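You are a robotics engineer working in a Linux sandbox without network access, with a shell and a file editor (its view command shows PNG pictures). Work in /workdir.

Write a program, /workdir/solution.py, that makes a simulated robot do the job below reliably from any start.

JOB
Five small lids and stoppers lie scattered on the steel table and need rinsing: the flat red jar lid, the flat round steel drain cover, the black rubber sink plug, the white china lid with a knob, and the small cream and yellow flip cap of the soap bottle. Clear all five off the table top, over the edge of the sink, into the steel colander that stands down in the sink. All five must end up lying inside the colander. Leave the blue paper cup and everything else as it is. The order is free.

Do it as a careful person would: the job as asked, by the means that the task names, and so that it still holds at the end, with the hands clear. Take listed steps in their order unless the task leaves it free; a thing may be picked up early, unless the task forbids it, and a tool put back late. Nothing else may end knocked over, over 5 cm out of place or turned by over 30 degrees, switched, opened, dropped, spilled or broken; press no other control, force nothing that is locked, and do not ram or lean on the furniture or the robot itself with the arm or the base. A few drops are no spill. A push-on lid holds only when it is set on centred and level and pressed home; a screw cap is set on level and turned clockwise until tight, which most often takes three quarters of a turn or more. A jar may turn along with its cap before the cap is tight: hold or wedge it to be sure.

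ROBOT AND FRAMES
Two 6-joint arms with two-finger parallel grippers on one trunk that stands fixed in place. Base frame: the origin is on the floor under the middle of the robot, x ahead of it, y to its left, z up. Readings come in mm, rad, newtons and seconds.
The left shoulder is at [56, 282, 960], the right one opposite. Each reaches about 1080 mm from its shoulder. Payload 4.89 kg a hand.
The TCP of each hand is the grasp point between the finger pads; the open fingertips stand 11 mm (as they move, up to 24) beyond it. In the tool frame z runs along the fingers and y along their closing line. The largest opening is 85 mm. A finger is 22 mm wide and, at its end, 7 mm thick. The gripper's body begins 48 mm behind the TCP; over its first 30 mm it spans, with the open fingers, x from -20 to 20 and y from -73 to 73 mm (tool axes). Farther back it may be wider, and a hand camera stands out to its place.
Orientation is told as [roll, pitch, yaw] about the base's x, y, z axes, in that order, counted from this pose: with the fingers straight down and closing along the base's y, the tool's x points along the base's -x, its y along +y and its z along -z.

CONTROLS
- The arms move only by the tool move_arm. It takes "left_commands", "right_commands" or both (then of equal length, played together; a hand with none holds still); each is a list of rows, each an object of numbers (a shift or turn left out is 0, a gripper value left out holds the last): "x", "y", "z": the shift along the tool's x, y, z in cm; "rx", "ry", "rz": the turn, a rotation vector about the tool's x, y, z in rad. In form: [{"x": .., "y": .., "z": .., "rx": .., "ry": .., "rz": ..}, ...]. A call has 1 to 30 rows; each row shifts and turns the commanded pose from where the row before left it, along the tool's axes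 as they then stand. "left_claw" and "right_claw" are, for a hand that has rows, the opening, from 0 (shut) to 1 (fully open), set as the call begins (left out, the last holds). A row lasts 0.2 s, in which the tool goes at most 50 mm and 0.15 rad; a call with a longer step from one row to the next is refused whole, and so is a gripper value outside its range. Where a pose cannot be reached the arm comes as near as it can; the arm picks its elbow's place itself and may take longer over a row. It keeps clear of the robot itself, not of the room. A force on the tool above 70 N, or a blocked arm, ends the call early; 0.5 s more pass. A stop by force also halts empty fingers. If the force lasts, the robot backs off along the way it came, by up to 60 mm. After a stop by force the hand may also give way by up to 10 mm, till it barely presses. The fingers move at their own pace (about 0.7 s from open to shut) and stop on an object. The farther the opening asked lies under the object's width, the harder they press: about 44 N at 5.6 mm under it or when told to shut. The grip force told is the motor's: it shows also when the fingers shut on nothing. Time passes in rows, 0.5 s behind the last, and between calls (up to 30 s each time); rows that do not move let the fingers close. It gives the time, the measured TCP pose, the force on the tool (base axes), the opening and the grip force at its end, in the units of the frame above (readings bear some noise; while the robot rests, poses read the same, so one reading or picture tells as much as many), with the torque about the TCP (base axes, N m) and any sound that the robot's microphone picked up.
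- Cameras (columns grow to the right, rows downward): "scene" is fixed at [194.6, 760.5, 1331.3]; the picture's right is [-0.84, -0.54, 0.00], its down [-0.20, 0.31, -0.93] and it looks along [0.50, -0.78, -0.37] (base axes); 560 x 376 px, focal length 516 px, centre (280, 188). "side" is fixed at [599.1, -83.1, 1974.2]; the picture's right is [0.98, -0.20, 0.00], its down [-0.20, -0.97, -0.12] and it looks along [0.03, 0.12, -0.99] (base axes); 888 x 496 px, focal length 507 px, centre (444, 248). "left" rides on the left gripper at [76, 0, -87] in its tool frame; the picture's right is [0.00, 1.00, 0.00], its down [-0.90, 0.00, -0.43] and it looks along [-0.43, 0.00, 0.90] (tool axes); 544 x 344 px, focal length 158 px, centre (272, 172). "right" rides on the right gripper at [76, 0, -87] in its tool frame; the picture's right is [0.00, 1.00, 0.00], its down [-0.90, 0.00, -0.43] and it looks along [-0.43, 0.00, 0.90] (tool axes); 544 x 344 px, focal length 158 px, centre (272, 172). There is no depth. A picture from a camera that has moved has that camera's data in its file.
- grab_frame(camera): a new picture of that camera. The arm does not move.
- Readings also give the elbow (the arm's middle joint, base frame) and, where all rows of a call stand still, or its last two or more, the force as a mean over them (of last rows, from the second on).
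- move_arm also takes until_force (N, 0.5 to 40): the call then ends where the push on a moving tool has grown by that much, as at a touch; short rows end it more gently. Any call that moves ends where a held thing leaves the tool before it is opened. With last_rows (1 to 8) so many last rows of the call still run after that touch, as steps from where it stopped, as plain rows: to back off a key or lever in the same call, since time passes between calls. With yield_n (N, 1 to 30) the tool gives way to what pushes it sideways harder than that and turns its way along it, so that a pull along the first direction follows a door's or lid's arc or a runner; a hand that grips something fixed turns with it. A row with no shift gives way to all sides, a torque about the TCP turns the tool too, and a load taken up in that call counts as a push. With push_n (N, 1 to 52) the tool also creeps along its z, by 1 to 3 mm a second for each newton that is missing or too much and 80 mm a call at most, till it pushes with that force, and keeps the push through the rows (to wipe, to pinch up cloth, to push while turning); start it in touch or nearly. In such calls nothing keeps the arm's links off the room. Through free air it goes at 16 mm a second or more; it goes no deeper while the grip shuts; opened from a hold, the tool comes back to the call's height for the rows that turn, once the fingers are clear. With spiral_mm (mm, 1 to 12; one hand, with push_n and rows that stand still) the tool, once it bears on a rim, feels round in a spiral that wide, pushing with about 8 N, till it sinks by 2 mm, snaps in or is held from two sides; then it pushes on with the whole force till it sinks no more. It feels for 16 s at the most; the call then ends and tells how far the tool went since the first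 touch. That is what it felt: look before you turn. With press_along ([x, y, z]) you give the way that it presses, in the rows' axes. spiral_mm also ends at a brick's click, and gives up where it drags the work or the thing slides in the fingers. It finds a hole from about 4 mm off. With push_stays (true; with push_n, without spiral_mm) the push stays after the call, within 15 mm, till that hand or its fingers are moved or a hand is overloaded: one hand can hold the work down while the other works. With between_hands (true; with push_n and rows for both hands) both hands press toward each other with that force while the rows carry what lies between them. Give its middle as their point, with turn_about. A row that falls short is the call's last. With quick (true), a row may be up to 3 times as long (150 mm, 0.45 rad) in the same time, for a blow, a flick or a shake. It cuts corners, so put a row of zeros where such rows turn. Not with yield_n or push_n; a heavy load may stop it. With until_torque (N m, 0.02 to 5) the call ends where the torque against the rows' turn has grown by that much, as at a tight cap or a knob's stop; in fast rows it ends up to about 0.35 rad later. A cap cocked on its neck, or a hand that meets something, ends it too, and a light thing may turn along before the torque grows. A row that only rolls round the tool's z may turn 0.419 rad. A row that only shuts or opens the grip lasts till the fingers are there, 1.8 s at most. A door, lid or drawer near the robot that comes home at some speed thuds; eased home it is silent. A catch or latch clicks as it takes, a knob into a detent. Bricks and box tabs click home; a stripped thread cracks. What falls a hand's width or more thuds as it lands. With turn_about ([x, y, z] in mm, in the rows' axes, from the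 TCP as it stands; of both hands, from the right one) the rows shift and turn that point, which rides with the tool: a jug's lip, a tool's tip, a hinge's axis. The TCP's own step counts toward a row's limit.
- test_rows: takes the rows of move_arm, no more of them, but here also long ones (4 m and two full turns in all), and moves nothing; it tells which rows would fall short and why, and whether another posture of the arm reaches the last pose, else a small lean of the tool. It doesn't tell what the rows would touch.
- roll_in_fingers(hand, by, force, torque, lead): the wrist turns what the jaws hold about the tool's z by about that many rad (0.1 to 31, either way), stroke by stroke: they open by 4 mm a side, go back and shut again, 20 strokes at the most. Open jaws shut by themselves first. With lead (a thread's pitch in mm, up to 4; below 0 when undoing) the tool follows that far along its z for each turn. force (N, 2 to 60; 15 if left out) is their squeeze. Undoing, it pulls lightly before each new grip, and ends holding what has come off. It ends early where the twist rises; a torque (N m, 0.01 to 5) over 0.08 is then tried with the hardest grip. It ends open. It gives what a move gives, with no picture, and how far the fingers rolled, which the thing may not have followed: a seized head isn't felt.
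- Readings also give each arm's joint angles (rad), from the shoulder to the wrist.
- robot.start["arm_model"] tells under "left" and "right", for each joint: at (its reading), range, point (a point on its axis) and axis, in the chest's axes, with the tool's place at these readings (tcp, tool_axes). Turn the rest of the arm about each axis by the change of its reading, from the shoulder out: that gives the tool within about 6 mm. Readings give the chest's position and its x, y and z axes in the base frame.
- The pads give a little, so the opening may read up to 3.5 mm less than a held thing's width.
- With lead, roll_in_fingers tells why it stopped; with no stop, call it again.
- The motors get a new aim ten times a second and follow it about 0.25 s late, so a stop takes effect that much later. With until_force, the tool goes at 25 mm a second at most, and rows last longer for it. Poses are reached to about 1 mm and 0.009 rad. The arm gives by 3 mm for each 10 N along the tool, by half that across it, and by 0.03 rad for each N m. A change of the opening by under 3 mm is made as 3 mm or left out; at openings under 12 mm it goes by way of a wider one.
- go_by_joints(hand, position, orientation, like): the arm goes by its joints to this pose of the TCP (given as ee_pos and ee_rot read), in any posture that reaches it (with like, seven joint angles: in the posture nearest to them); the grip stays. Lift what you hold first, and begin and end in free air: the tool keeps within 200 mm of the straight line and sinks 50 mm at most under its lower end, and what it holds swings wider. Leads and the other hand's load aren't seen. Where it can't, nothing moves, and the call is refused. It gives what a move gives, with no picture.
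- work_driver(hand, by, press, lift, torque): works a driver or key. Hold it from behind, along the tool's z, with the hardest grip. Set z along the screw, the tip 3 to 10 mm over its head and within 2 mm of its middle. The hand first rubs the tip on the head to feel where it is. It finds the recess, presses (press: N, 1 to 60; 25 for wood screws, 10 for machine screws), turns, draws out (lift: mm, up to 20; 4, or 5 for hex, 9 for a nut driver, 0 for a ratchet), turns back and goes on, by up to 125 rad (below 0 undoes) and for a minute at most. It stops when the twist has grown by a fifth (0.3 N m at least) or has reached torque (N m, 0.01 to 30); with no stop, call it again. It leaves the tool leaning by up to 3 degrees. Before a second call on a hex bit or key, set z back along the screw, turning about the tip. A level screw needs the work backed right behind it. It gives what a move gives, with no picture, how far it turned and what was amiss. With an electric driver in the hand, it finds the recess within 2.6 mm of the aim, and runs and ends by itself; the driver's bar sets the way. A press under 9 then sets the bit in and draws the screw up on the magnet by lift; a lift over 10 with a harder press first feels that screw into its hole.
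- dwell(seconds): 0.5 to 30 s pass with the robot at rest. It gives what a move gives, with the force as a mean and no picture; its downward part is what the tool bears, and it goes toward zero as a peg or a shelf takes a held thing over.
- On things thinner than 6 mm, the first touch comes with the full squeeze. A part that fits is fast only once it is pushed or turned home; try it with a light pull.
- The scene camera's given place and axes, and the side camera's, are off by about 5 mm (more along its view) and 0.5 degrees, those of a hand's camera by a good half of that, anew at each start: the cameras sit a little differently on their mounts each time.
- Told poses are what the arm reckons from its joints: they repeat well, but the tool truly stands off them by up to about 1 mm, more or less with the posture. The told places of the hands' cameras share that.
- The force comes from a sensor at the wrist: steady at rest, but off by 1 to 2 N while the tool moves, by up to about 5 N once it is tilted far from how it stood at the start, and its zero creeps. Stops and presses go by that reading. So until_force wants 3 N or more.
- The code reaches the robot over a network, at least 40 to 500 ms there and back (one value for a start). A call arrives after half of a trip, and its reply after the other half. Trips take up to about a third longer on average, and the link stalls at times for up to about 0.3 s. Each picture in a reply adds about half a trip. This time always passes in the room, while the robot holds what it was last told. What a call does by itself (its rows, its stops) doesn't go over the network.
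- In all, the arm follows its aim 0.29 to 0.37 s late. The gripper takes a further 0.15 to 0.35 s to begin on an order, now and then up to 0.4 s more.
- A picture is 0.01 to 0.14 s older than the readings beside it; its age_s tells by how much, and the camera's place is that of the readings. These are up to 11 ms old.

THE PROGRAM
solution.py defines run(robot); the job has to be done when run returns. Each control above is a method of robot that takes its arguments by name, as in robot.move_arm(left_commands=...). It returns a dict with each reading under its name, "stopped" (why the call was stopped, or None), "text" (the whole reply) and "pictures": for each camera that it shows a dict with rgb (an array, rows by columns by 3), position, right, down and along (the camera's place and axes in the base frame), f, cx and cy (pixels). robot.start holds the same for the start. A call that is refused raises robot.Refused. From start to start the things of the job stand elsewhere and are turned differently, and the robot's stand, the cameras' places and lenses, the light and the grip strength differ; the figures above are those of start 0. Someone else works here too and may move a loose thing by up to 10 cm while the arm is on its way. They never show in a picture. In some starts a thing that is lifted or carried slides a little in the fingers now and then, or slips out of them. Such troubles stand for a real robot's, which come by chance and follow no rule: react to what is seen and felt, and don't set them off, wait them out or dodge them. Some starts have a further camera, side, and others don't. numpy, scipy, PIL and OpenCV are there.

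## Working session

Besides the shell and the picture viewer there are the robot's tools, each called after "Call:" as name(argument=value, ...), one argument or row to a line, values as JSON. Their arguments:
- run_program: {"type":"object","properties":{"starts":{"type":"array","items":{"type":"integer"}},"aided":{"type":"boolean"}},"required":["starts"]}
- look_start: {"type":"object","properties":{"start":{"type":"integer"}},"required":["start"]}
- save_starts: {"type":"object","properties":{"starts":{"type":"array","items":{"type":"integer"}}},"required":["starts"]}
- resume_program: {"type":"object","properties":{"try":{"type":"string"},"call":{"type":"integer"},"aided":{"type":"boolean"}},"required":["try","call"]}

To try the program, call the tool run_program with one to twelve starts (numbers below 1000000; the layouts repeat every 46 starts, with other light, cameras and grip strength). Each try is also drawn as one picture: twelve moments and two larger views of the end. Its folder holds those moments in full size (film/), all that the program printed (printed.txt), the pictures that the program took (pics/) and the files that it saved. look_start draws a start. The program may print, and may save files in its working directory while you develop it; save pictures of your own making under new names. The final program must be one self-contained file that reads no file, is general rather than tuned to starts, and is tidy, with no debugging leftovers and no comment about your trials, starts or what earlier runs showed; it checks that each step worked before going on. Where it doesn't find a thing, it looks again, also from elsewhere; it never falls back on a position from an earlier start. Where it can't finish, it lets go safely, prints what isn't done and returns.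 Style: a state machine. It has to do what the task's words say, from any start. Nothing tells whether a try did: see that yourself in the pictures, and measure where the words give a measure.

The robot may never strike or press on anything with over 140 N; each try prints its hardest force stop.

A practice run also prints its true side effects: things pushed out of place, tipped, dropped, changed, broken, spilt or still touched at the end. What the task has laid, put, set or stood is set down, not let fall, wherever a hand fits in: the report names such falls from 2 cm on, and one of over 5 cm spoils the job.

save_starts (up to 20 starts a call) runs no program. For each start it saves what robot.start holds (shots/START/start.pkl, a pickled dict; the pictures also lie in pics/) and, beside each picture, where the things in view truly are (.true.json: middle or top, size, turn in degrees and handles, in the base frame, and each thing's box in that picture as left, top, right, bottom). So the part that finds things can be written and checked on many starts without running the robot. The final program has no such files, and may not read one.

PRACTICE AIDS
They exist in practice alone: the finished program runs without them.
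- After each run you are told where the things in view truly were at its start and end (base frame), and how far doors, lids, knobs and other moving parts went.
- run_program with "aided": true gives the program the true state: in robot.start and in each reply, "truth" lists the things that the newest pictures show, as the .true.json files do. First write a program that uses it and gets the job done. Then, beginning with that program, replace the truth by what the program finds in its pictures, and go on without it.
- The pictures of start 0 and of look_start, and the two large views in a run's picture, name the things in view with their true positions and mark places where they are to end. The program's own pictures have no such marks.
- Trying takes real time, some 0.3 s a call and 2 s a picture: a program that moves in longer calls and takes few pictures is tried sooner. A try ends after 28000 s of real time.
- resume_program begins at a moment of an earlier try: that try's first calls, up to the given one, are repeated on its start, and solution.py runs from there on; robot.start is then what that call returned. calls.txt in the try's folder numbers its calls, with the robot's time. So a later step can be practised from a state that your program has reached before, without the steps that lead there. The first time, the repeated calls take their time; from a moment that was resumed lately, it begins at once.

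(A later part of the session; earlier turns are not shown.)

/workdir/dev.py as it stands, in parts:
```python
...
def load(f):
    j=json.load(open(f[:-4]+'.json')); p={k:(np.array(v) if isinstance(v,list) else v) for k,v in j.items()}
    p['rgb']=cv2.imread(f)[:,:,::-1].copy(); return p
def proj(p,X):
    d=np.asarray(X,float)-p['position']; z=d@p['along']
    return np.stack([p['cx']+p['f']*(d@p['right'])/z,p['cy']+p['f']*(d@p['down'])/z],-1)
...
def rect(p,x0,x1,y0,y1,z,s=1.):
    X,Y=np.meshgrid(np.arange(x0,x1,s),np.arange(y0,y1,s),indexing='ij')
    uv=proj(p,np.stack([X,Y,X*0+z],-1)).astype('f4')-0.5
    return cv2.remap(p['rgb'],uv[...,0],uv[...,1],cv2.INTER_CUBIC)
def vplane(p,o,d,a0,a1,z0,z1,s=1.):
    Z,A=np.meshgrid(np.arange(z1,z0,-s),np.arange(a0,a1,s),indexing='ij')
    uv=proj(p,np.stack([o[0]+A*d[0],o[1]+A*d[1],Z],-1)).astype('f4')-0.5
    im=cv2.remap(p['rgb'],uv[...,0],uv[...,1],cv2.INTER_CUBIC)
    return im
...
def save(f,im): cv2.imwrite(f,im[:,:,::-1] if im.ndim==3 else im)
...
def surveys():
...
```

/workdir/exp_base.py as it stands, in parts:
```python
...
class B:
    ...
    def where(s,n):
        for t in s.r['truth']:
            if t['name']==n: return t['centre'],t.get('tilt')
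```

View /workdir/tmp/a.png

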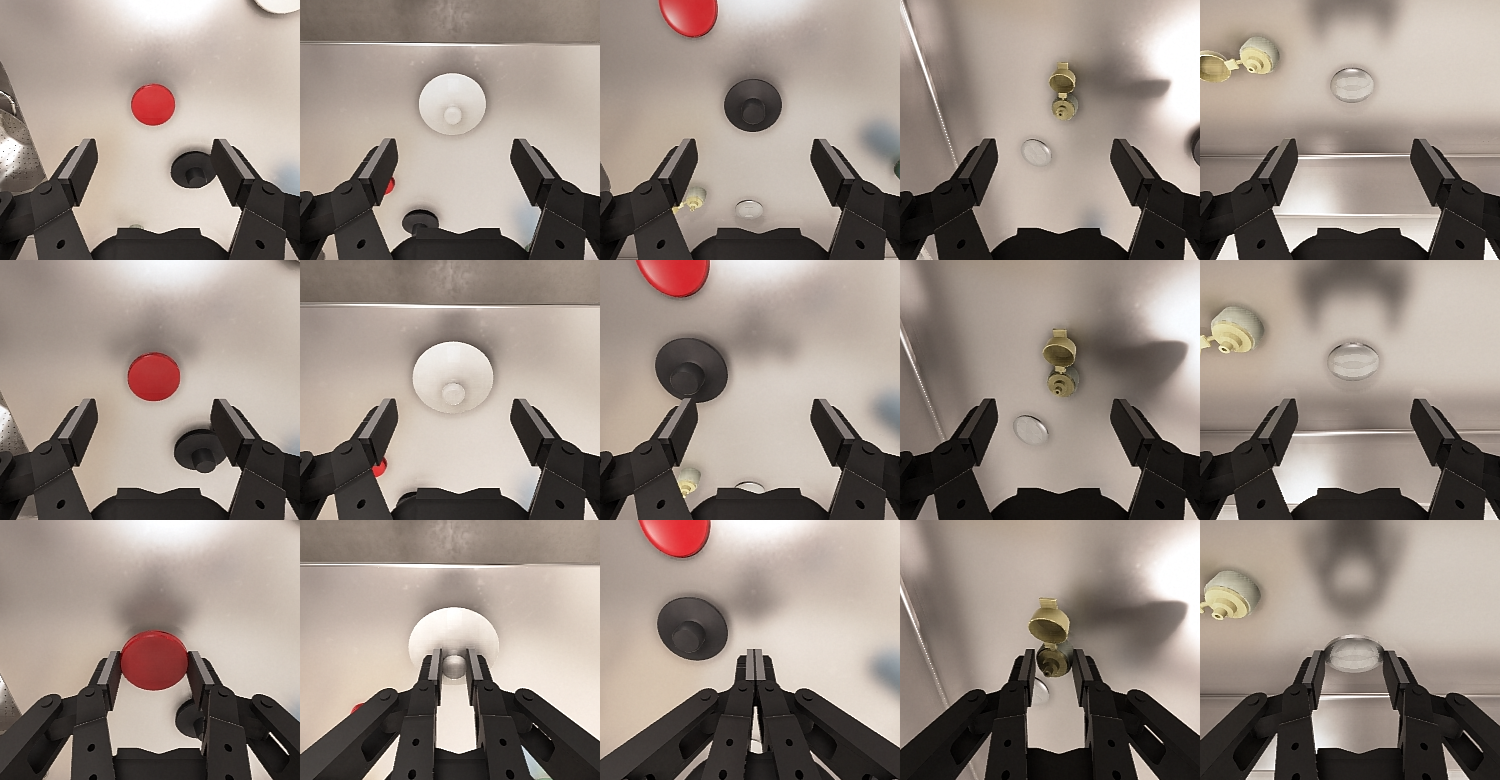

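```bash
cd /workdir && mkdir -p src && cat > src/a_head.py <<'EOF'
"""Clear five lids and stoppers off the table into the colander in the sink.

The hand cameras find the sink, the colander, the things and what stands in the way. The right
hand sets each thing down in the colander by touch; what it cannot reach, the left hand brings
nearer first. Lengths are in mm and angles in rad, in the base frame unless said otherwise.
"""
from dataclasses import dataclass
from enum import Enum, auto

import cv2
import numpy as np
from scipy.ndimage import distance_transform_edt
from scipy.spatial.transform import Rotation

# ---------------------------------------------------------------- furniture and things

TABLE_Z = 904.0
SINK_FLOOR_Z = 713.0
SINK_HALF, SINK_CORNER = 200.0, 60.0
COLANDER_RIM_Z, COLANDER_RIM = 836.0, 116.0
BOWL_RADII = (0, 52, 66, 76, 86, 100, 112)
BOWL_HEIGHTS = (734.5, 734.5, 744, 756, 767, 797, 838)

# Places from the middle of the sink. A post is (x, y, radius, top).
TABLE_LOW, TABLE_HIGH = np.array([-305.0, -316.0]), np.array([335.0, 860.0])
SPONGE = np.array([167.0, -237.0])
FITTINGS = np.array([(269, -66, 32, 1200), (282, -6, 45, 1045), (225, -66, 32, 1030),
                     (195, -55, 32, 1030), (167, -237, 60, 940), (245, 790, 45, 950)], float)
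SPOUT_FOOT, SPOUT_OUTLET = np.array([269.0, -66.0]), np.array([87.0, 22.0])


@dataclass(frozen=True)
class Kind:
    """A thing's build and how it is taken. Heights count from what it lies on."""
    name: str
    radius: float
    height: float
    outline: float   # height of the outline that a camera sees
    grip: float      # width between the pads
    gap: float       # opening on the way down
    touch: float     # height at which the fingertips meet the table or the thing's shoulder
    back_off: float  # rise between that touch and shutting


RED_LID = Kind("red jar lid", 26.5, 7, 3, 53, 67, 0, 3.5)
COVER = Kind("steel drain cover", 24.5, 6, 2, 48, 62, 0, 3.0)
PLUG = Kind("rubber sink plug", 34, 29, 7, 28, 46, 11, 5.0)
CHINA_LID = Kind("china lid", 39, 36, 9, 19.5, 38, 16, 6.0)
CAP = Kind("soap bottle cap", 15, 29, 20, 31, 48, 0, 6.0)
KINDS = (RED_LID, COVER, PLUG, CHINA_LID, CAP)
FLAP_REACH = 36.0  # from the cap's axis to the middle of its open flip lid

EOF
cat > src/b_see.py <<'EOF'

# ---------------------------------------------------------------- seeing

# Left half of what the hand hides in its own camera's picture: wide open, and with a load.
OPEN_HAND = ((0, 344), (30, 340), (105, 255), (149, 245), (180, 224), (203, 194), (214, 195),
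             (220, 219), (198, 267), (206, 296), (238, 280), (272, 282), (272, 344))
LADEN_HAND = ((0, 344), (30, 340), (105, 255), (180, 224), (212, 190), (225, 140), (272, 130),
              (272, 344))


class Grid:
    """Places on a level plane."""

    def __init__(self, low, high, cell):
        self.cell = cell
        self.x, self.y = np.meshgrid(np.arange(low[0], high[0], cell),
                                     np.arange(low[1], high[1], cell), indexing="ij")

    @classmethod
    def around(cls, place, half, cell):
        return cls(place - half, place + half, cell)

    def distance(self, place):
        return np.hypot(self.x - place[0], self.y - place[1])

    def peak(self, score):
        """The best place, finer than a cell, and its score."""
        i, j = np.unravel_index(np.argmax(score), score.shape)
        near = np.s_[max(i - 2, 0):i + 3, max(j - 2, 0):j + 3]
        weight = np.maximum(score[near] - score[i, j] + 0.06, 0)
        place = [np.average(axis[near], weights=weight) for axis in (self.x, self.y)]
        return np.array(place), float(score[i, j])


class View:
    """A hand camera's picture as log colours and edge strengths."""

    def __init__(self, picture, laden=False):
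        self.picture = picture
        self.position = np.array(picture["position"], float)
        self.axes = np.array([picture[key] for key in ("right", "down", "along")], float)
        self.colour = np.log(cv2.GaussianBlur(picture["rgb"].astype("f4"), (0, 0), 0.7) + 20)
        hand = np.zeros(self.colour.shape[:2], "u1")
        cv2.fillPoly(hand, [np.int32(LADEN_HAND if laden else OPEN_HAND)], 1)
        self.free = 1 - cv2.dilate(hand | hand[:, ::-1], np.ones((11, 11), "u1")).astype("f4")
        self.free[[0, 1, -2, -1]] = self.free[:, [0, 1, -2, -1]] = 0
        levels = edge_levels(self.colour)
        power = sum((cv2.Sobel(levels, -1, *order, scale=1 / 8) ** 2).sum(2)
                    for order in ((0, 1), (1, 0)))
        noise = max(9 * np.percentile(power[self.free > 0], 35), 1e-4)
        self.edge = (power / (power + noise)).astype("f4")


class Plane:
    """A view laid flat onto a grid at one height, with the patterns sought in it."""

    def __init__(self, view, grid, z):
        self.cell = grid.cell
        rays = np.dstack([grid.x, grid.y, np.full_like(grid.x, z)]) - view.position
        local = rays @ view.axes.T
        depth = np.maximum(local[..., 2], 1)
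        focal = view.picture["f"]
        u, v = (np.clip(view.picture[key] - 0.5 + focal * local[..., i] / depth, -9, 9999)
                .astype("f4") for i, key in enumerate(("cx", "cy")))
        self.free, self.colour, edge = (cv2.remap(image, u, v, cv2.INTER_LINEAR)
                                        for image in (view.free, view.colour, view.edge))
        self.edge = edge * self.free
        above = max(view.position[2] - z, 1)
        self.worth = (np.minimum(focal ** 2 * above / depth ** 3, 1)
                      * above / np.linalg.norm(rays, axis=2))
        levels = edge_levels(self.colour)
        self.slope = cv2.Sobel(levels, -1, 0, 1), cv2.Sobel(levels, -1, 1, 0)

    def stencil(self, reach):
        count = int(reach / self.cell) + 4
        return np.mgrid[-count:count + 1, -count:count + 1] * float(self.cell)

    def band(self, distance):
        weight = np.exp(-0.5 * (distance / (0.8 * self.cell)) ** 2)
        return weight / weight.sum()

    def outline(self, half, corner):
        """How much of a rounded square's outline (or a circle's) has an edge along it, and
        how much of it is in view."""
        gx, gy = self.slope
        even, odd = (gx * gx - gy * gy).sum(2), (2 * gx * gy).sum(2)
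        scale = self.edge / (np.hypot(even, odd) + 1e-9)
        distance = rounded_square(*self.stencil(half), half, corner)
        turn = 2 * np.arctan2(*np.gradient(distance)[::-1])
        band = self.band(distance)
        seen = correlate(self.free, band)
        match = (correlate(even * scale, band * np.cos(turn))
                 + correlate(odd * scale, band * np.sin(turn)))
        return match / np.maximum(seen, 0.6), seen

    def brightening(self, radius):
        """From -1 to 1: how steadily the picture grows brighter outward across a circle."""
        gx, gy = (slope[..., 0] for slope in self.slope)
        scale = self.edge / (np.hypot(gx, gy) + 1e-9)
        x, y = self.stencil(radius)
        band, turn = self.band(np.hypot(x, y) - radius), np.arctan2(y, x)
        match = (correlate(gx * scale, band * np.cos(turn))
                 + correlate(gy * scale, band * np.sin(turn)))
        return match / np.maximum(correlate(self.free, band), 0.6)

    def mean(self, image, inner, outer):
        """The mean of an image between two circles."""
        distance = np.hypot(*self.stencil(outer))
        ring = (distance >= inner) & (distance <= outer)
        ring = ring / ring.sum()
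        return correlate(image * self.free, ring) / np.maximum(correlate(self.free, ring), 0.05)

    def tint(self, more, less):
        """How far one colour channel exceeds another, beyond the picture's colour cast."""
        excess = self.colour[..., more] - self.colour[..., less]
        seen = self.free > 0.5
        return excess - (np.median(excess[seen]) if seen.any() else 0)


def edge_levels(colour):
    return np.dstack([colour.mean(2), 0.5 * (colour[..., 0] - colour[..., 1])])


def correlate(image, kernel):
    return cv2.filter2D(image.astype("f4"), -1, kernel.astype("f4"),
                        borderType=cv2.BORDER_CONSTANT)


def ramp(value, zero, one):
    return np.clip((value - zero) / (one - zero), 0, 1)


def rounded_square(x, y, half, corner):
    """Signed distance to a square with round corners; negative inside."""
    a, b = np.abs(x) - half + corner, np.abs(y) - half + corner
    return np.hypot(np.maximum(a, 0), np.maximum(b, 0)) + np.minimum(np.maximum(a, b), 0) - corner


def fuse(views, grid, z, match):
    """Mean of match(plane) -> (score, share in view) over views, the sharp ones counting most."""
    total = weights = 0
    for view in views:
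        plane = Plane(view, grid, z)
        score, seen = match(plane)
        weight = ramp(seen, 0.4, 0.9) * plane.worth
        total, weights = total + weight * score, weights + weight
    return total / (weights + 0.01)


def match_disc(plane, kind):
    """Score for a round lid: its outline, weighed by how it stands out from the steel."""
    shape, seen = plane.outline(kind.radius, kind.radius)
    inner, outer = (0, 0.75 * kind.radius), (kind.radius + 5, kind.radius + 15)
    light, red = (plane.mean(image, *inner) - plane.mean(image, *outer)
                  for image in (plane.colour.mean(2), plane.tint(0, 1)))
    if kind is RED_LID:
        return shape * ramp(red, 0.15, 0.4), seen
    if kind is PLUG:
        return shape * ramp(light, -0.2, -0.45) * ramp(red, 0.4, 0.2), seen
    if kind is CHINA_LID:
        shape = 0.6 * shape - 0.4 * plane.brightening(kind.radius - 1)
    else:
        shape = 0.5 * shape + 0.35 * (plane.brightening(31) - plane.brightening(21))
    return shape * ramp(light, -0.45, -0.2) * ramp(np.abs(red), 0.25, 0.1), seen


def match_cup(plane):
    shape, seen = plane.outline(34.5, 34.5)
    return shape, seen

EOF
cat src/a_head.py src/b_see.py > see.py
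cat > t_disc.py <<'EOF'
from dev import *; from see import *
import time
S=surveys()
N={RED_LID:'red jar lid',COVER:'steel drain cover',PLUG:'sink plug',CHINA_LID:'sugar bowl lid'}
for i,s in S.items():
    k=s['sink']+(5,1); t0=time.time()
    views=[View(p) for n,p in s['pics'].items() if n[0]=='L' or n in('0left',)]
    g=Grid(k+(-330,170),k+(360,830),2)
    out=''
    for kind,n in N.items():
        sc=fuse(views,g,TABLE_Z+kind.outline,lambda p:match_disc(p,kind))
        c=np.array(s['truth'][n]['centre'][:2])
        p,v=g.peak(np.where(g.distance(c)<20,sc,-1)); p2,v2=g.peak(np.where(g.distance(c)>20,sc,-1))
        near=min(s['truth'].values(),key=lambda t:np.hypot(*(t['centre'][:2]-p2)))
        d=np.hypot(*(near['centre'][:2]-p2))
        out+=' | %.2f e%.0f  %.2f %-9s'%(v,np.hypot(*(p-c)),v2,(near['name'][-5:]+'%d'%d) if d<70 else '%d,%d'%tuple(p2-k))
    print('%2d'%i,out,'%.1f'%(time.time()-t0))
EOF
python3 t_disc.py
```

```text
 1  | 0.95 e2  0.23 r lid20   | 0.53 e5  0.40 6,174     | 0.88 e4  0.36  plug20   | 0.58 e4  0.27 -4,170    4.3
 2  | 0.92 e3  0.11 r lid21   | 0.50 e5  0.34 -1,175    | 0.85 e4  0.37 242,766   | 0.73 e3  0.23 -21,171   4.2
 3  | 0.93 e5  0.24 r lid20   | 0.66 e1  0.30 32,171    | 0.84 e3  0.41 133,170   | 0.81 e1  0.27 -310,664  4.2
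 4  | 0.93 e4  0.22 r lid20   | 0.42 e7  0.38 r cup1    | 0.94 e2  0.37 129,178   | 0.66 e3  0.32 -66,175   4.2
 5  | 0.94 e2  0.16 r lid20   | 0.64 e6  0.33 l lid20   | 0.92 e5  0.40  plug21   | 0.87 e3  0.21 -261,505  4.2
 6  | 0.92 e5  0.25 r lid20   | 0.62 e2  0.28 l lid24   | 0.96 e4  0.46 137,174   | 0.79 e4  0.29 315,815   4.2
 7  | 0.91 e2  0.17 r lid21   | 0.58 e3  0.38 r cup1    | 0.91 e1  0.44 247,774   | 0.70 e1  0.23 317,812   4.2
 8  | 0.93 e5  0.23 r lid21   | 0.54 e9  0.36 r cup5    | 0.86 e4  0.33 141,178   | 0.80 e3  0.28 315,812   4.2
 9  | 0.95 e3  0.09 r lid20   | 0.58 e2  0.31 -91,170   | 0.93 e1  0.46 237,763   | 0.72 e2  0.21 cover15   4.1
10  | 0.92 e3  0.11 r lid20   | 0.54 e2  0.30 r cup7    | 0.84 e2  0.39 238,772   | 0.58 e2  0.22 cover11   4.1
11  | 0.92 e5  0.21 r lid20   | 0.60 e5  0.33 18,171    | 0.79 e4  0.40 108,177   | 0.84 e6  0.24 cover63   4.1
12  | 0.86 e5  0.21 r lid20   | 0.61 e4  0.32 r cup4    | 0.85 e3  0.52 240,772   | 0.76 e6  0.24 340,592   4.3
13  | 0.92 e7  0.21 r lid20   | 0.62 e5  0.37 r cup2    | 0.76 e5  0.44 236,767   | 0.79 e5  0.22 -264,440  3.7
14  | 0.94 e2  0.29 r lid21   | 0.52 e6  0.33 r cup4    | 0.91 e3  0.40 241,773   | 0.78 e4  0.29 -92,174   2.8
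15  | 0.94 e4  0.15 r lid21   | 0.57 e4  0.33 -50,178   | 0.91 e4  0.43 245,769   | 0.71 e4  0.32 2,177     2.9
16  | 0.93 e6  0.22 r lid20   | 0.45 e9  0.36 r cup4    | 0.83 e5  0.44  plug20   | 0.79 e4  0.31 -42,174   2.7
17  | 0.93 e4  0.20 r lid20   | 0.62 e6  0.39 r cup5    | 0.85 e4  0.47 240,772   | 0.84 e4  0.31 -47,179   2.8
18  | 0.90 e5  0.16 r lid21   | 0.57 e5  0.32 r cup3    | 0.93 e3  0.50 240,767   | 0.70 e2  0.24 -264,440  2.8
19  | 0.94 e3  0.20 r lid20   | 0.70 e4  0.37 -25,174   | 0.88 e3  0.49 236,770   | 0.76 e4  0.23 340,605   2.9
20  | 0.92 e3  0.14 r lid20   | 0.60 e4  0.33 r cup2    | 0.91 e4  0.40  plug20   | 0.79 e2  0.23 303,806   2.8
21  | 0.95 e4  0.18 r lid20   | 0.62 e2  0.43 -26,170   | 0.87 e1  0.45 240,763   | 0.72 e2  0.20 -262,503  2.8
22  | 0.91 e4  0.11 r lid20   | 0.47 e3  0.36 r cup4    | 0.95 e3  0.47 239,770   | 0.73 e4  0.26 -23,177   2.8
23  | 0.90 e3  0.13 r lid20   | 0.51 e2  0.32 83,172    | 0.85 e1  0.36 -128,174  | 0.78 e1  0.25 -56,177   2.8
24  | 0.95 e5  0.15 r lid20   | 0.60 e5  0.30 e cap10   | 0.81 e5  0.53 246,771   | 0.79 e4  0.24 10,171    3.0
25  | 0.95 e1  0.22 r lid21   | 0.60 e5  0.36 12,175    | 0.88 e3  0.46 245,777   | 0.85 e4  0.28 -51,173   2.8
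26  | 0.93 e6  0.13 r lid20   | 0.44 e4  0.24 l lid22   | 0.87 e3  0.38 239,765   | 0.77 e4  0.18 brush60   2.8
27  | 0.87 e3  0.16 r lid22   | 0.63 e5  0.28 l lid17   | 0.91 e4  0.46 240,768   | 0.78 e5  0.26 -58,170   2.9
28  | 0.95 e2  0.14 r lid20   | 0.63 e5  0.35 -48,173   | 0.92 e1  0.40 245,773   | 0.85 e1  0.25 -95,173   2.9
29  | 0.90 e3  0.22 r lid20   | 0.46 e8  0.30 l lid21   | 0.83 e2  0.37 241,773   | 0.70 e2  0.20 -259,546  2.8
46  | 0.94 e5  0.16 r lid20   | 0.56 e1  0.28 -46,174   | 0.85 e4  0.44 245,772   | 0.76 e3  0.21 -8,176    2.8
```

```bash
cd /workdir && cat > t_cap.py <<'EOF'
from dev import *; from see import *
S=surveys()
rows=[]
for i,s in list(S.items())[:12]:
    c=np.array(s['truth']['soap bottle cap']['centre'][:2]); g=Grid.around(c+(0,-18),50,1)
    r=[]
    for n in ('L1','L4','L5','R5'):
        p=Plane(View(s['pics'][n]),g,924)
        y=p.tint(1,2)
        r.append(np.hstack([np.clip(np.exp(p.colour)-20,0,255),np.dstack([np.clip(y*400,0,255)]*3)]))
    rows.append(np.hstack(r))
im=np.hstack([np.vstack(rows[:6]),np.vstack(rows[6:])]).astype('u1'); save('tmp/a.png',im)
log=pickle.load(open('runs/007_start1/log.pkl','rb'))
r=[]
for tag,rr in log:
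    if tag in ('soap bottle cap1','soap bottle cap2','steel drain cover1','steel drain cover2','sink plug1'):
        p=Plane(View(list(rr['pictures'].values())[0]),Grid.around(np.array([963,82.]),50,.5),924); y=p.tint(1,2)
        r.append(np.vstack([np.clip(np.exp(p.colour)-20,0,255),np.dstack([np.clip(y*400,0,255)]*3)]))
b=np.hstack(r).astype('u1'); b=np.pad(b,((0,0),(0,im.shape[1]-b.shape[1]),(0,0)))
save('tmp/a.png',np.vstack([im,b]))
EOF
python3 t_cap.py
```

```text
(no output)
```

View /workdir/tmp/a.png

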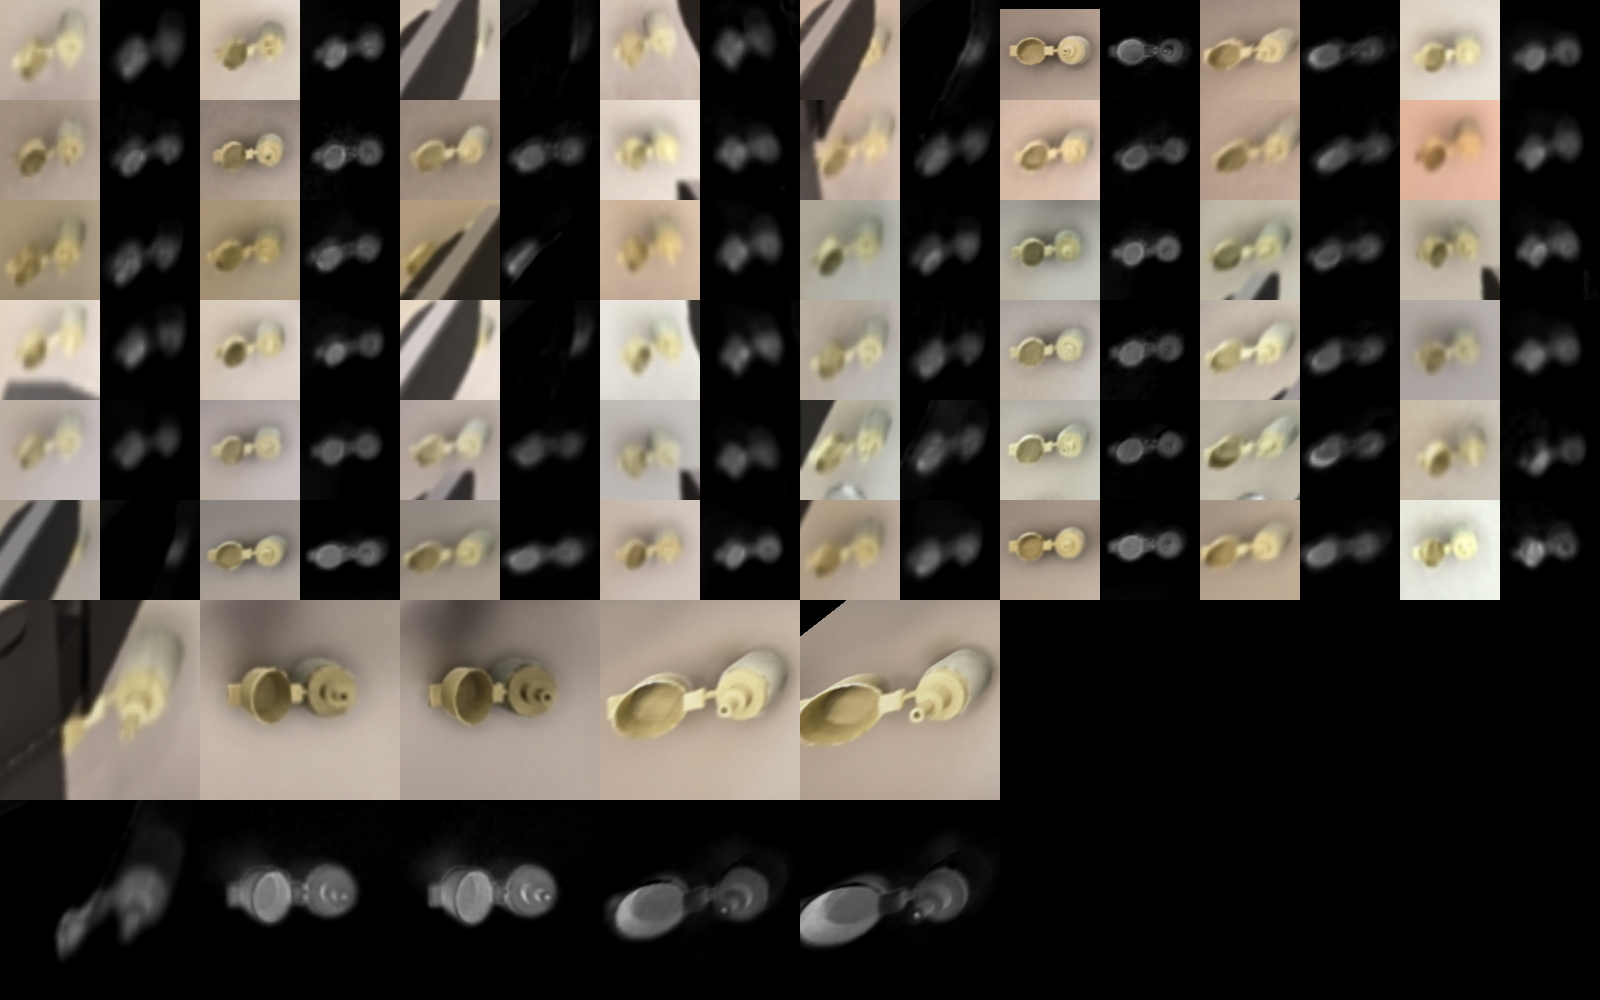

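```bash
cd /workdir && python3 - <<'EOF'
s=open('src/b_see.py').read()
s=s[:s.index('def match_cup(plane):')]
s+='''def match_yellow(plane):
    """Score for either lobe of the cap: a small yellow spot."""
    yellow = plane.tint(1, 2)
    return plane.mean(yellow, 0, 13) - plane.mean(yellow, 17, 27), plane.mean(1.0, 0, 13)


def match_cup(plane):
    """Score for the cup's rim, with blue wall beside it."""
    shape, seen = plane.outline(34.5, 34.5)
    blue = plane.mean(ramp(plane.tint(2, 0), 0.15, 0.4), 30, 65)
    return shape * (0.6 + 0.4 * ramp(blue, 0, 0.05)), seen


def match_soap(plane):
    """Score for the amber soap that is left in the bottle's foot."""
    amber = ramp(plane.tint(1, 2), 0.15, 0.4) * ramp(plane.tint(0, 1), -0.1, 0.05)
    return plane.mean(amber, 0, 32), plane.mean(1.0, 0, 32)

'''
s=s.replace('''        return correlate(image * self.free, ring) / np.maximum(correlate(self.free, ring), 0.05)''','''        return correlate(image * self.free, ring) / np.maximum(correlate(self.free, ring), 0.05)

    def seen(self, radius):
        """The share of a disc that is in view."""
        disc = np.hypot(*self.stencil(radius)) <= radius
        return correlate(self.free, disc / disc.sum())''').replace('plane.mean(1.0, 0, 13)','plane.seen(20)').replace('plane.mean(1.0, 0, 32)','plane.seen(32)')
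open('src/b_see.py','w').write(s)
EOF
cat src/a_head.py src/b_see.py > see.py
cat > t_oth.py <<'EOF'
from dev import *; from see import *
S=surveys()
for i,s in S.items():
    k=s['sink']+(5,1); T=s['truth']
    V={n:View(p) for n,p in s['pics'].items() if n not in('0scene','0side')}
    views=[v for n,v in V.items() if n[0]=='L' or n=='0left']
    g=Grid(k+(-330,170),k+(360,830),2.5)
    c=np.array(T['soap bottle cap']['centre'][:2]); f=c+(0,-34)
    sc=fuse(views,g,924,match_yellow)
    p,v=g.peak(np.where(g.distance(c)<14,sc,-1)); q,w=g.peak(np.where(g.distance(f)<14,sc,-1)); p2,v2=g.peak(np.where(g.distance(c+(0,-17))>50,sc,-1))
    out='cap %.2f %3.0f %3.0f lid %.2f %3.0f %3.0f oth %.2f'%(v,*(p-c),w,*(q-c),v2)
    rat=[]
    for n in ('L1','L4','L5','R5'):
        gg=Grid.around(c,80,2); s1=fuse([V[n]],gg,924,match_yellow); a=s1[gg.distance(c)<12].max(); b=s1[gg.distance(f)<12].max()
        if min(a,b)>.05: rat.append(b/a)
    out+=' r%.2f'%min(rat)
    c=np.array(T['paper cup']['centre'][:2]); sc=fuse(views,g,988,match_cup)
    p,v=g.peak(np.where(g.distance(c)<20,sc,-1)); p2,v2=g.peak(np.where(g.distance(c)>20,sc,-1))
    out+=' | cup %.2f e%.0f oth %.2f'%(v,np.hypot(*(p-c)),v2)
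    b=[t for n,t in T.items() if 'bottle' in n and n.startswith('dish')]
    views=[v for n,v in V.items() if n in('R1','R2','R3','R4','0right')]
    g=Grid(k+(-305,-316),k+(335,200),4); sc=fuse(views,g,918,match_soap)
    sc[g.distance(k+SPONGE)<75]=0; sc[rounded_square(g.x-k[0],g.y-k[1],200,60)<15]=0
    p,v=g.peak(sc); p2,v2=g.peak(np.where(g.distance(p)>70,sc,-1))
    out+=' | bot %.2f %s oth %.2f %s'%(v,np.round(p-b[0]['centre'][:2]) if b else np.round(p-k),v2,np.round(p2-k))
    print('%2d'%i,out)
EOF
python3 t_oth.py
```

```text
 1 cap 0.11  -5   3 lid 0.15   4 -37 oth 0.13 r1.34 | cup 0.69 e4 oth 0.27 | bot 0.60 [ 259. -254.] oth 0.27 [  93. -219.]
 2 cap 0.13   2   3 lid 0.17   6 -39 oth 0.14 r1.27 | cup 0.54 e4 oth 0.25 | bot 0.61 [10.  9.] oth 0.23 [  93. -218.]
 3 cap 0.13  -2  -2 lid 0.13   5 -41 oth 0.12 r1.11 | cup 0.62 e1 oth 0.29 | bot 0.70 [-2.  2.] oth 0.25 [  94. -217.]
 4 cap 0.10  -6   5 lid 0.17   2 -36 oth 0.12 r1.37 | cup 0.74 e2 oth 0.31 | bot 0.34 [-21.  27.] oth 0.26 [  93. -218.]
 5 cap 0.11  -5   1 lid 0.15   2 -40 oth 0.11 r1.22 | cup 0.51 e3 oth 0.24 | bot 0.75 [13. -1.] oth 0.17 [  94. -217.]
 6 cap 0.16   3   1 lid 0.20   6 -41 oth 0.13 r1.22 | cup 0.66 e2 oth 0.31 | bot 0.81 [  2. -13.] oth 0.22 [  95. -216.]
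 7 cap 0.12   0   3 lid 0.19   1 -40 oth 0.13 r1.36 | cup 0.60 e2 oth 0.36 | bot 0.78 [  4. -12.] oth 0.18 [  94. -216.]
 8 cap 0.12   0   8 lid 0.16   7 -37 oth 0.14 r1.22 | cup 0.57 e4 oth 0.36 | bot 0.72 [ 4. 19.] oth 0.24 [  94. -217.]
 9 cap 0.15  -2   0 lid 0.16   2 -40 oth 0.10 r1.15 | cup 0.58 e1 oth 0.23 | bot 0.74 [-7. -5.] oth 0.32 [  93. -219.]
10 cap 0.12  -1   1 lid 0.15   4 -40 oth 0.12 r1.41 | cup 0.42 e3 oth 0.22 | bot 0.71 [-13.  -2.] oth 0.25 [  93. -219.]
11 cap 0.12  -5   3 lid 0.14   1 -42 oth 0.11 r1.34 | cup 0.56 e4 oth 0.31 | bot 0.77 [-2. -2.] oth 0.24 [-144. -314.]
12 cap 0.15  -6  -2 lid 0.17  -3 -42 oth 0.13 r1.20 | cup 0.53 e4 oth 0.29 | bot 0.46 [ 7. 15.] oth 0.24 [  93. -219.]
13 cap 0.11  -6  -2 lid 0.15  -1 -42 oth 0.13 r1.53 | cup 0.44 e4 oth 0.23 | bot 0.66 [-7. -7.] oth 0.35 [  94. -216.]
14 cap 0.06   1   6 lid 0.17   4 -37 oth 0.13 r1.86 | cup 0.48 e2 oth 0.27 | bot 0.64 [-7. -6.] oth 0.19 [  93. -218.]
15 cap 0.10   4   1 lid 0.18   5 -39 oth 0.11 r0.74 | cup 0.75 e3 oth 0.35 | bot 0.75 [10.  2.] oth 0.27 [-147. -315.]
16 cap 0.12  -7   5 lid 0.17   1 -39 oth 0.14 r1.21 | cup 0.65 e5 oth 0.25 | bot 0.79 [  6. -10.] oth 0.46 [ -70. -216.]
17 cap 0.12  -5   5 lid 0.16   2 -37 oth 0.13 r1.18 | cup 0.61 e5 oth 0.31 | bot 0.70 [-7.  3.] oth 0.26 [  93. -218.]
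18 cap 0.12  -2  -2 lid 0.13  -0 -43 oth 0.11 r0.98 | cup 0.72 e2 oth 0.26 | bot 0.55 [ 9. -3.] oth 0.21 [  93. -219.]
19 cap 0.12  -4   3 lid 0.15   1 -40 oth 0.14 r1.38 | cup 0.45 e2 oth 0.25 | bot 0.78 [  4. -12.] oth 0.23 [  93. -218.]
20 cap 0.11  -5   3 lid 0.15   6 -43 oth 0.13 r0.95 | cup 0.71 e0 oth 0.26 | bot 0.73 [-12.  28.] oth 0.20 [  93. -218.]
21 cap 0.12  -4  -2 lid 0.13   3 -42 oth 0.12 r1.18 | cup 0.58 e2 oth 0.26 | bot 0.50 [-14.   0.] oth 0.28 [  95. -217.]
22 cap 0.13  -2   0 lid 0.19  -1 -40 oth 0.11 r1.42 | cup 0.81 e4 oth 0.33 | bot 0.77 [4. 0.] oth 0.37 [-144. -315.]
23 cap 0.09   0   1 lid 0.18   1 -42 oth 0.13 r1.62 | cup 0.49 e1 oth 0.25 | bot 0.66 [13. -0.] oth 0.13 [  93. -218.]
24 cap 0.09   6   1 lid 0.17   6 -38 oth 0.11 r0.88 | cup 0.69 e4 oth 0.28 | bot 0.78 [  6. -15.] oth 0.17 [  93. -218.]
25 cap 0.13  -2   3 lid 0.15   2 -37 oth 0.12 r1.37 | cup 0.50 e4 oth 0.26 | bot 0.24 [340. -90.] oth 0.23 [-258. -131.]
26 cap 0.13  -6  -2 lid 0.15  -1 -42 oth 0.11 r1.28 | cup 0.46 e4 oth 0.20 | bot 0.80 [  9. -18.] oth 0.21 [  93. -219.]
27 cap 0.13  -3   1 lid 0.17  -4 -37 oth 0.14 r1.31 | cup 0.75 e5 oth 0.36 | bot 0.78 [  8. -10.] oth 0.20 [-147. -314.]
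28 cap 0.13  -3   1 lid 0.15   4 -41 oth 0.12 r1.16 | cup 0.57 e2 oth 0.23 | bot 0.73 [4. 9.] oth 0.12 [-145. -313.]
29 cap 0.13  -0   5 lid 0.20   5 -37 oth 0.11 r1.28 | cup 0.50 e1 oth 0.28 | bot 0.80 [ 1. -6.] oth 0.35 [  93. -219.]
46 cap 0.13   2   0 lid 0.15   7 -41 oth 0.12 r1.15 | cup 0.47 e4 oth 0.24 | bot 0.62 [10. 11.] oth 0.20 [-146. -315.]
```

```bash
cd /workdir && cat > t_bot.py <<'EOF'
from dev import *; from see import *
S=surveys(); rows=[]
for i in (4,12,20,21,25,13,18,1):
    s=S[i]; k=s['sink']+(5,1); T=s['truth']
    b=[t for n,t in T.items() if 'bottle' in n and n.startswith('dish')]
    c=np.array(b[0]['centre'][:2]) if b else k+(259,-254)
    if b: print(i,b[0])
    r=[]
    for n in ('0right','R1','R2','R3','R4'):
        p=Plane(View(s['pics'][n]),Grid.around(c,100,1.25),918)
        amber = ramp(p.tint(1, 2), 0.15, 0.4) * ramp(p.tint(0, 1), -0.1, 0.05)
        r.append(np.hstack([np.clip(np.exp(p.colour)-20,0,255),np.dstack([amber*255]*3)]))
    rows.append(np.hstack(r))
    views=[View(p) for n,p in s['pics'].items() if n[0]=='L']
    g=Grid(k+(-330,170),k+(360,830),2.5); c=np.array(T['soap bottle cap']['centre'][:2])
    sc=fuse(views,g,924,match_yellow); p2,v2=g.peak(np.where(g.distance(c+(0,-17))>50,sc,-1)); print('   ',np.round(p2-k),round(v2,2),T['red jar lid']['centre'][:2]-k)
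save('tmp/a.png',np.vstack(rows).astype('u1'))
EOF
python3 t_bot.py
```

```text
4 {'name': 'dish soap bottle', 'centre': [609.0, -516.0, 1029.0], 'size': [103.0, 59.0, 250.0], 'yaw': -163.0, 'tilt': 0, 'foot_top_z': [904.0, 1154.0]}
    [230. 810.] 0.12 [-99. 367.]
12 {'name': 'dish soap bottle', 'centre': [639.0, -527.0, 1029.0], 'size': [103.0, 59.0, 250.0], 'yaw': 22.0, 'tilt': 0, 'foot_top_z': [904.0, 1154.0]}
    [235. 820.] 0.13 [-236.  367.]
20 {'name': 'dish soap bottle', 'centre': [777.0, -596.0, 1029.0], 'size': [103.0, 59.0, 250.0], 'yaw': -121.0, 'tilt': 0, 'foot_top_z': [904.0, 1154.0]}
    [232. 812.] 0.13 [-95. 367.]
21 {'name': 'dish soap bottle', 'centre': [765.0, -502.0, 1029.0], 'size': [103.0, 59.0, 250.0], 'yaw': 172.0, 'tilt': 0, 'foot_top_z': [904.0, 1154.0]}
    [238. 816.] 0.12 [-184.  367.]
25 {'name': 'dish soap bottle', 'centre': [548.0, -415.0, 1029.0], 'size': [103.0, 59.0, 250.0], 'yaw': 170.0, 'tilt': 0, 'foot_top_z': [904.0, 1154.0]}
    [235. 818.] 0.13 [-210.  367.]
13 {'name': 'dish soap bottle', 'centre': [599.0, -335.0, 1029.0], 'size': [103.0, 59.0, 250.0], 'yaw': 123.0, 'tilt': 0, 'foot_top_z': [904.0, 1154.0]}
    [233. 815.] 0.13 [-246.  367.]
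18 {'name': 'dish soap bottle', 'centre': [510.0, -482.0, 1029.0], 'size': [103.0, 59.0, 250.0], 'yaw': -143.0, 'tilt': 0, 'foot_top_z': [904.0, 1154.0]}
    [232. 813.] 0.11 [-266.  367.]
    [234. 813.] 0.13 [-92. 367.]
```

View /workdir/tmp/a.png

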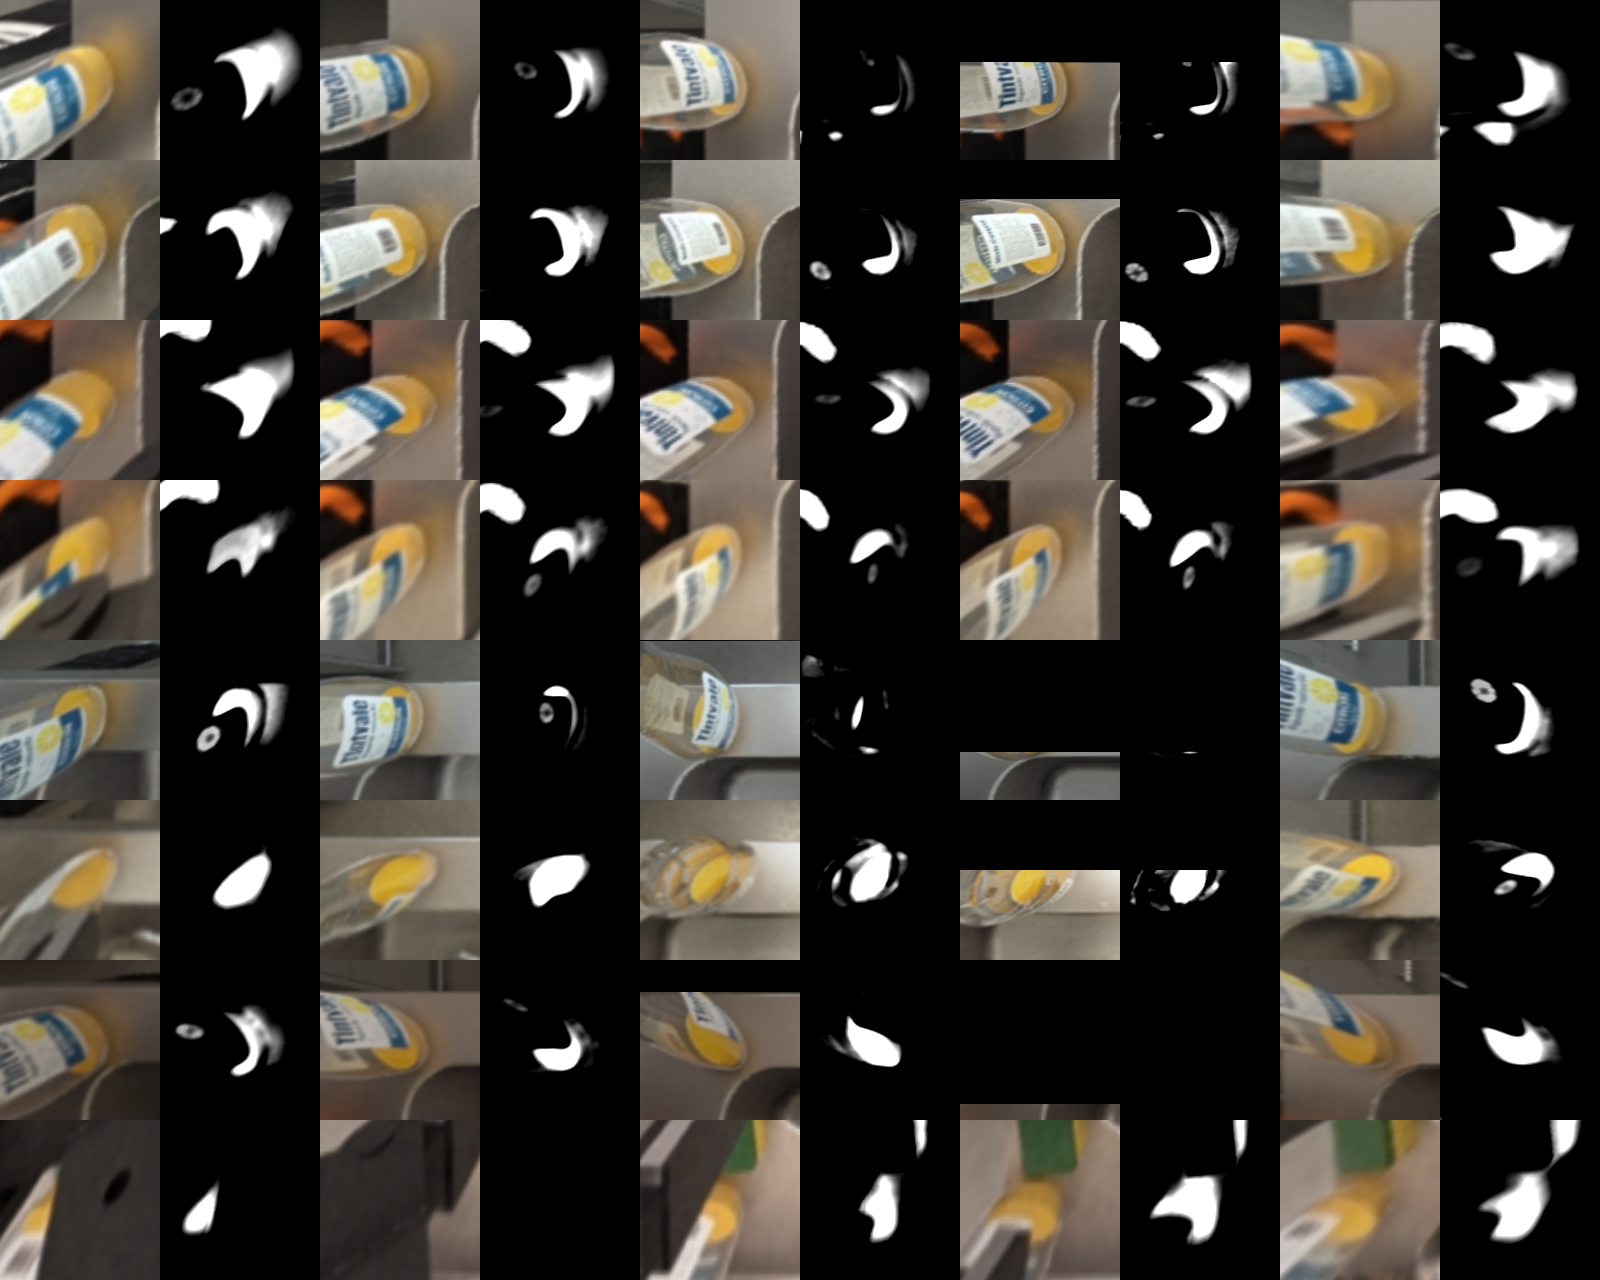

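```bash
cd /workdir && cat > t_bot.py <<'EOF'
from dev import *; from see import *
S=surveys(); rows=[]
for i in (4,12,20,21,25,13,18,5,9,26):
    s=S[i]; k=s['sink']+(5,1); T=s['truth']
    b=[t for n,t in T.items() if 'bottle' in n and n.startswith('dish')]
    c=np.array(b[0]['centre'][:2])
    r=[]
    for n in ('0right','R1','R2','R3','R4'):
        r.append(rect(s['pics'][n],c[0]-50,c[0]+50,c[1]-50,c[1]+50,1153,.7))
    for n in ('R5','L1','L4','0left','0scene'):
        p=s['pics'][n]; d=c-p['position'][:2]; d/=np.hypot(*d)
        r.append(vplane(p,c,(d[1],-d[0]),-143,143,890,1176,2))
    rows.append(np.hstack(r))
save('tmp/a.png',np.vstack(rows).astype('u1'))
EOF
python3 t_bot.py
```

```text
(no output)
```

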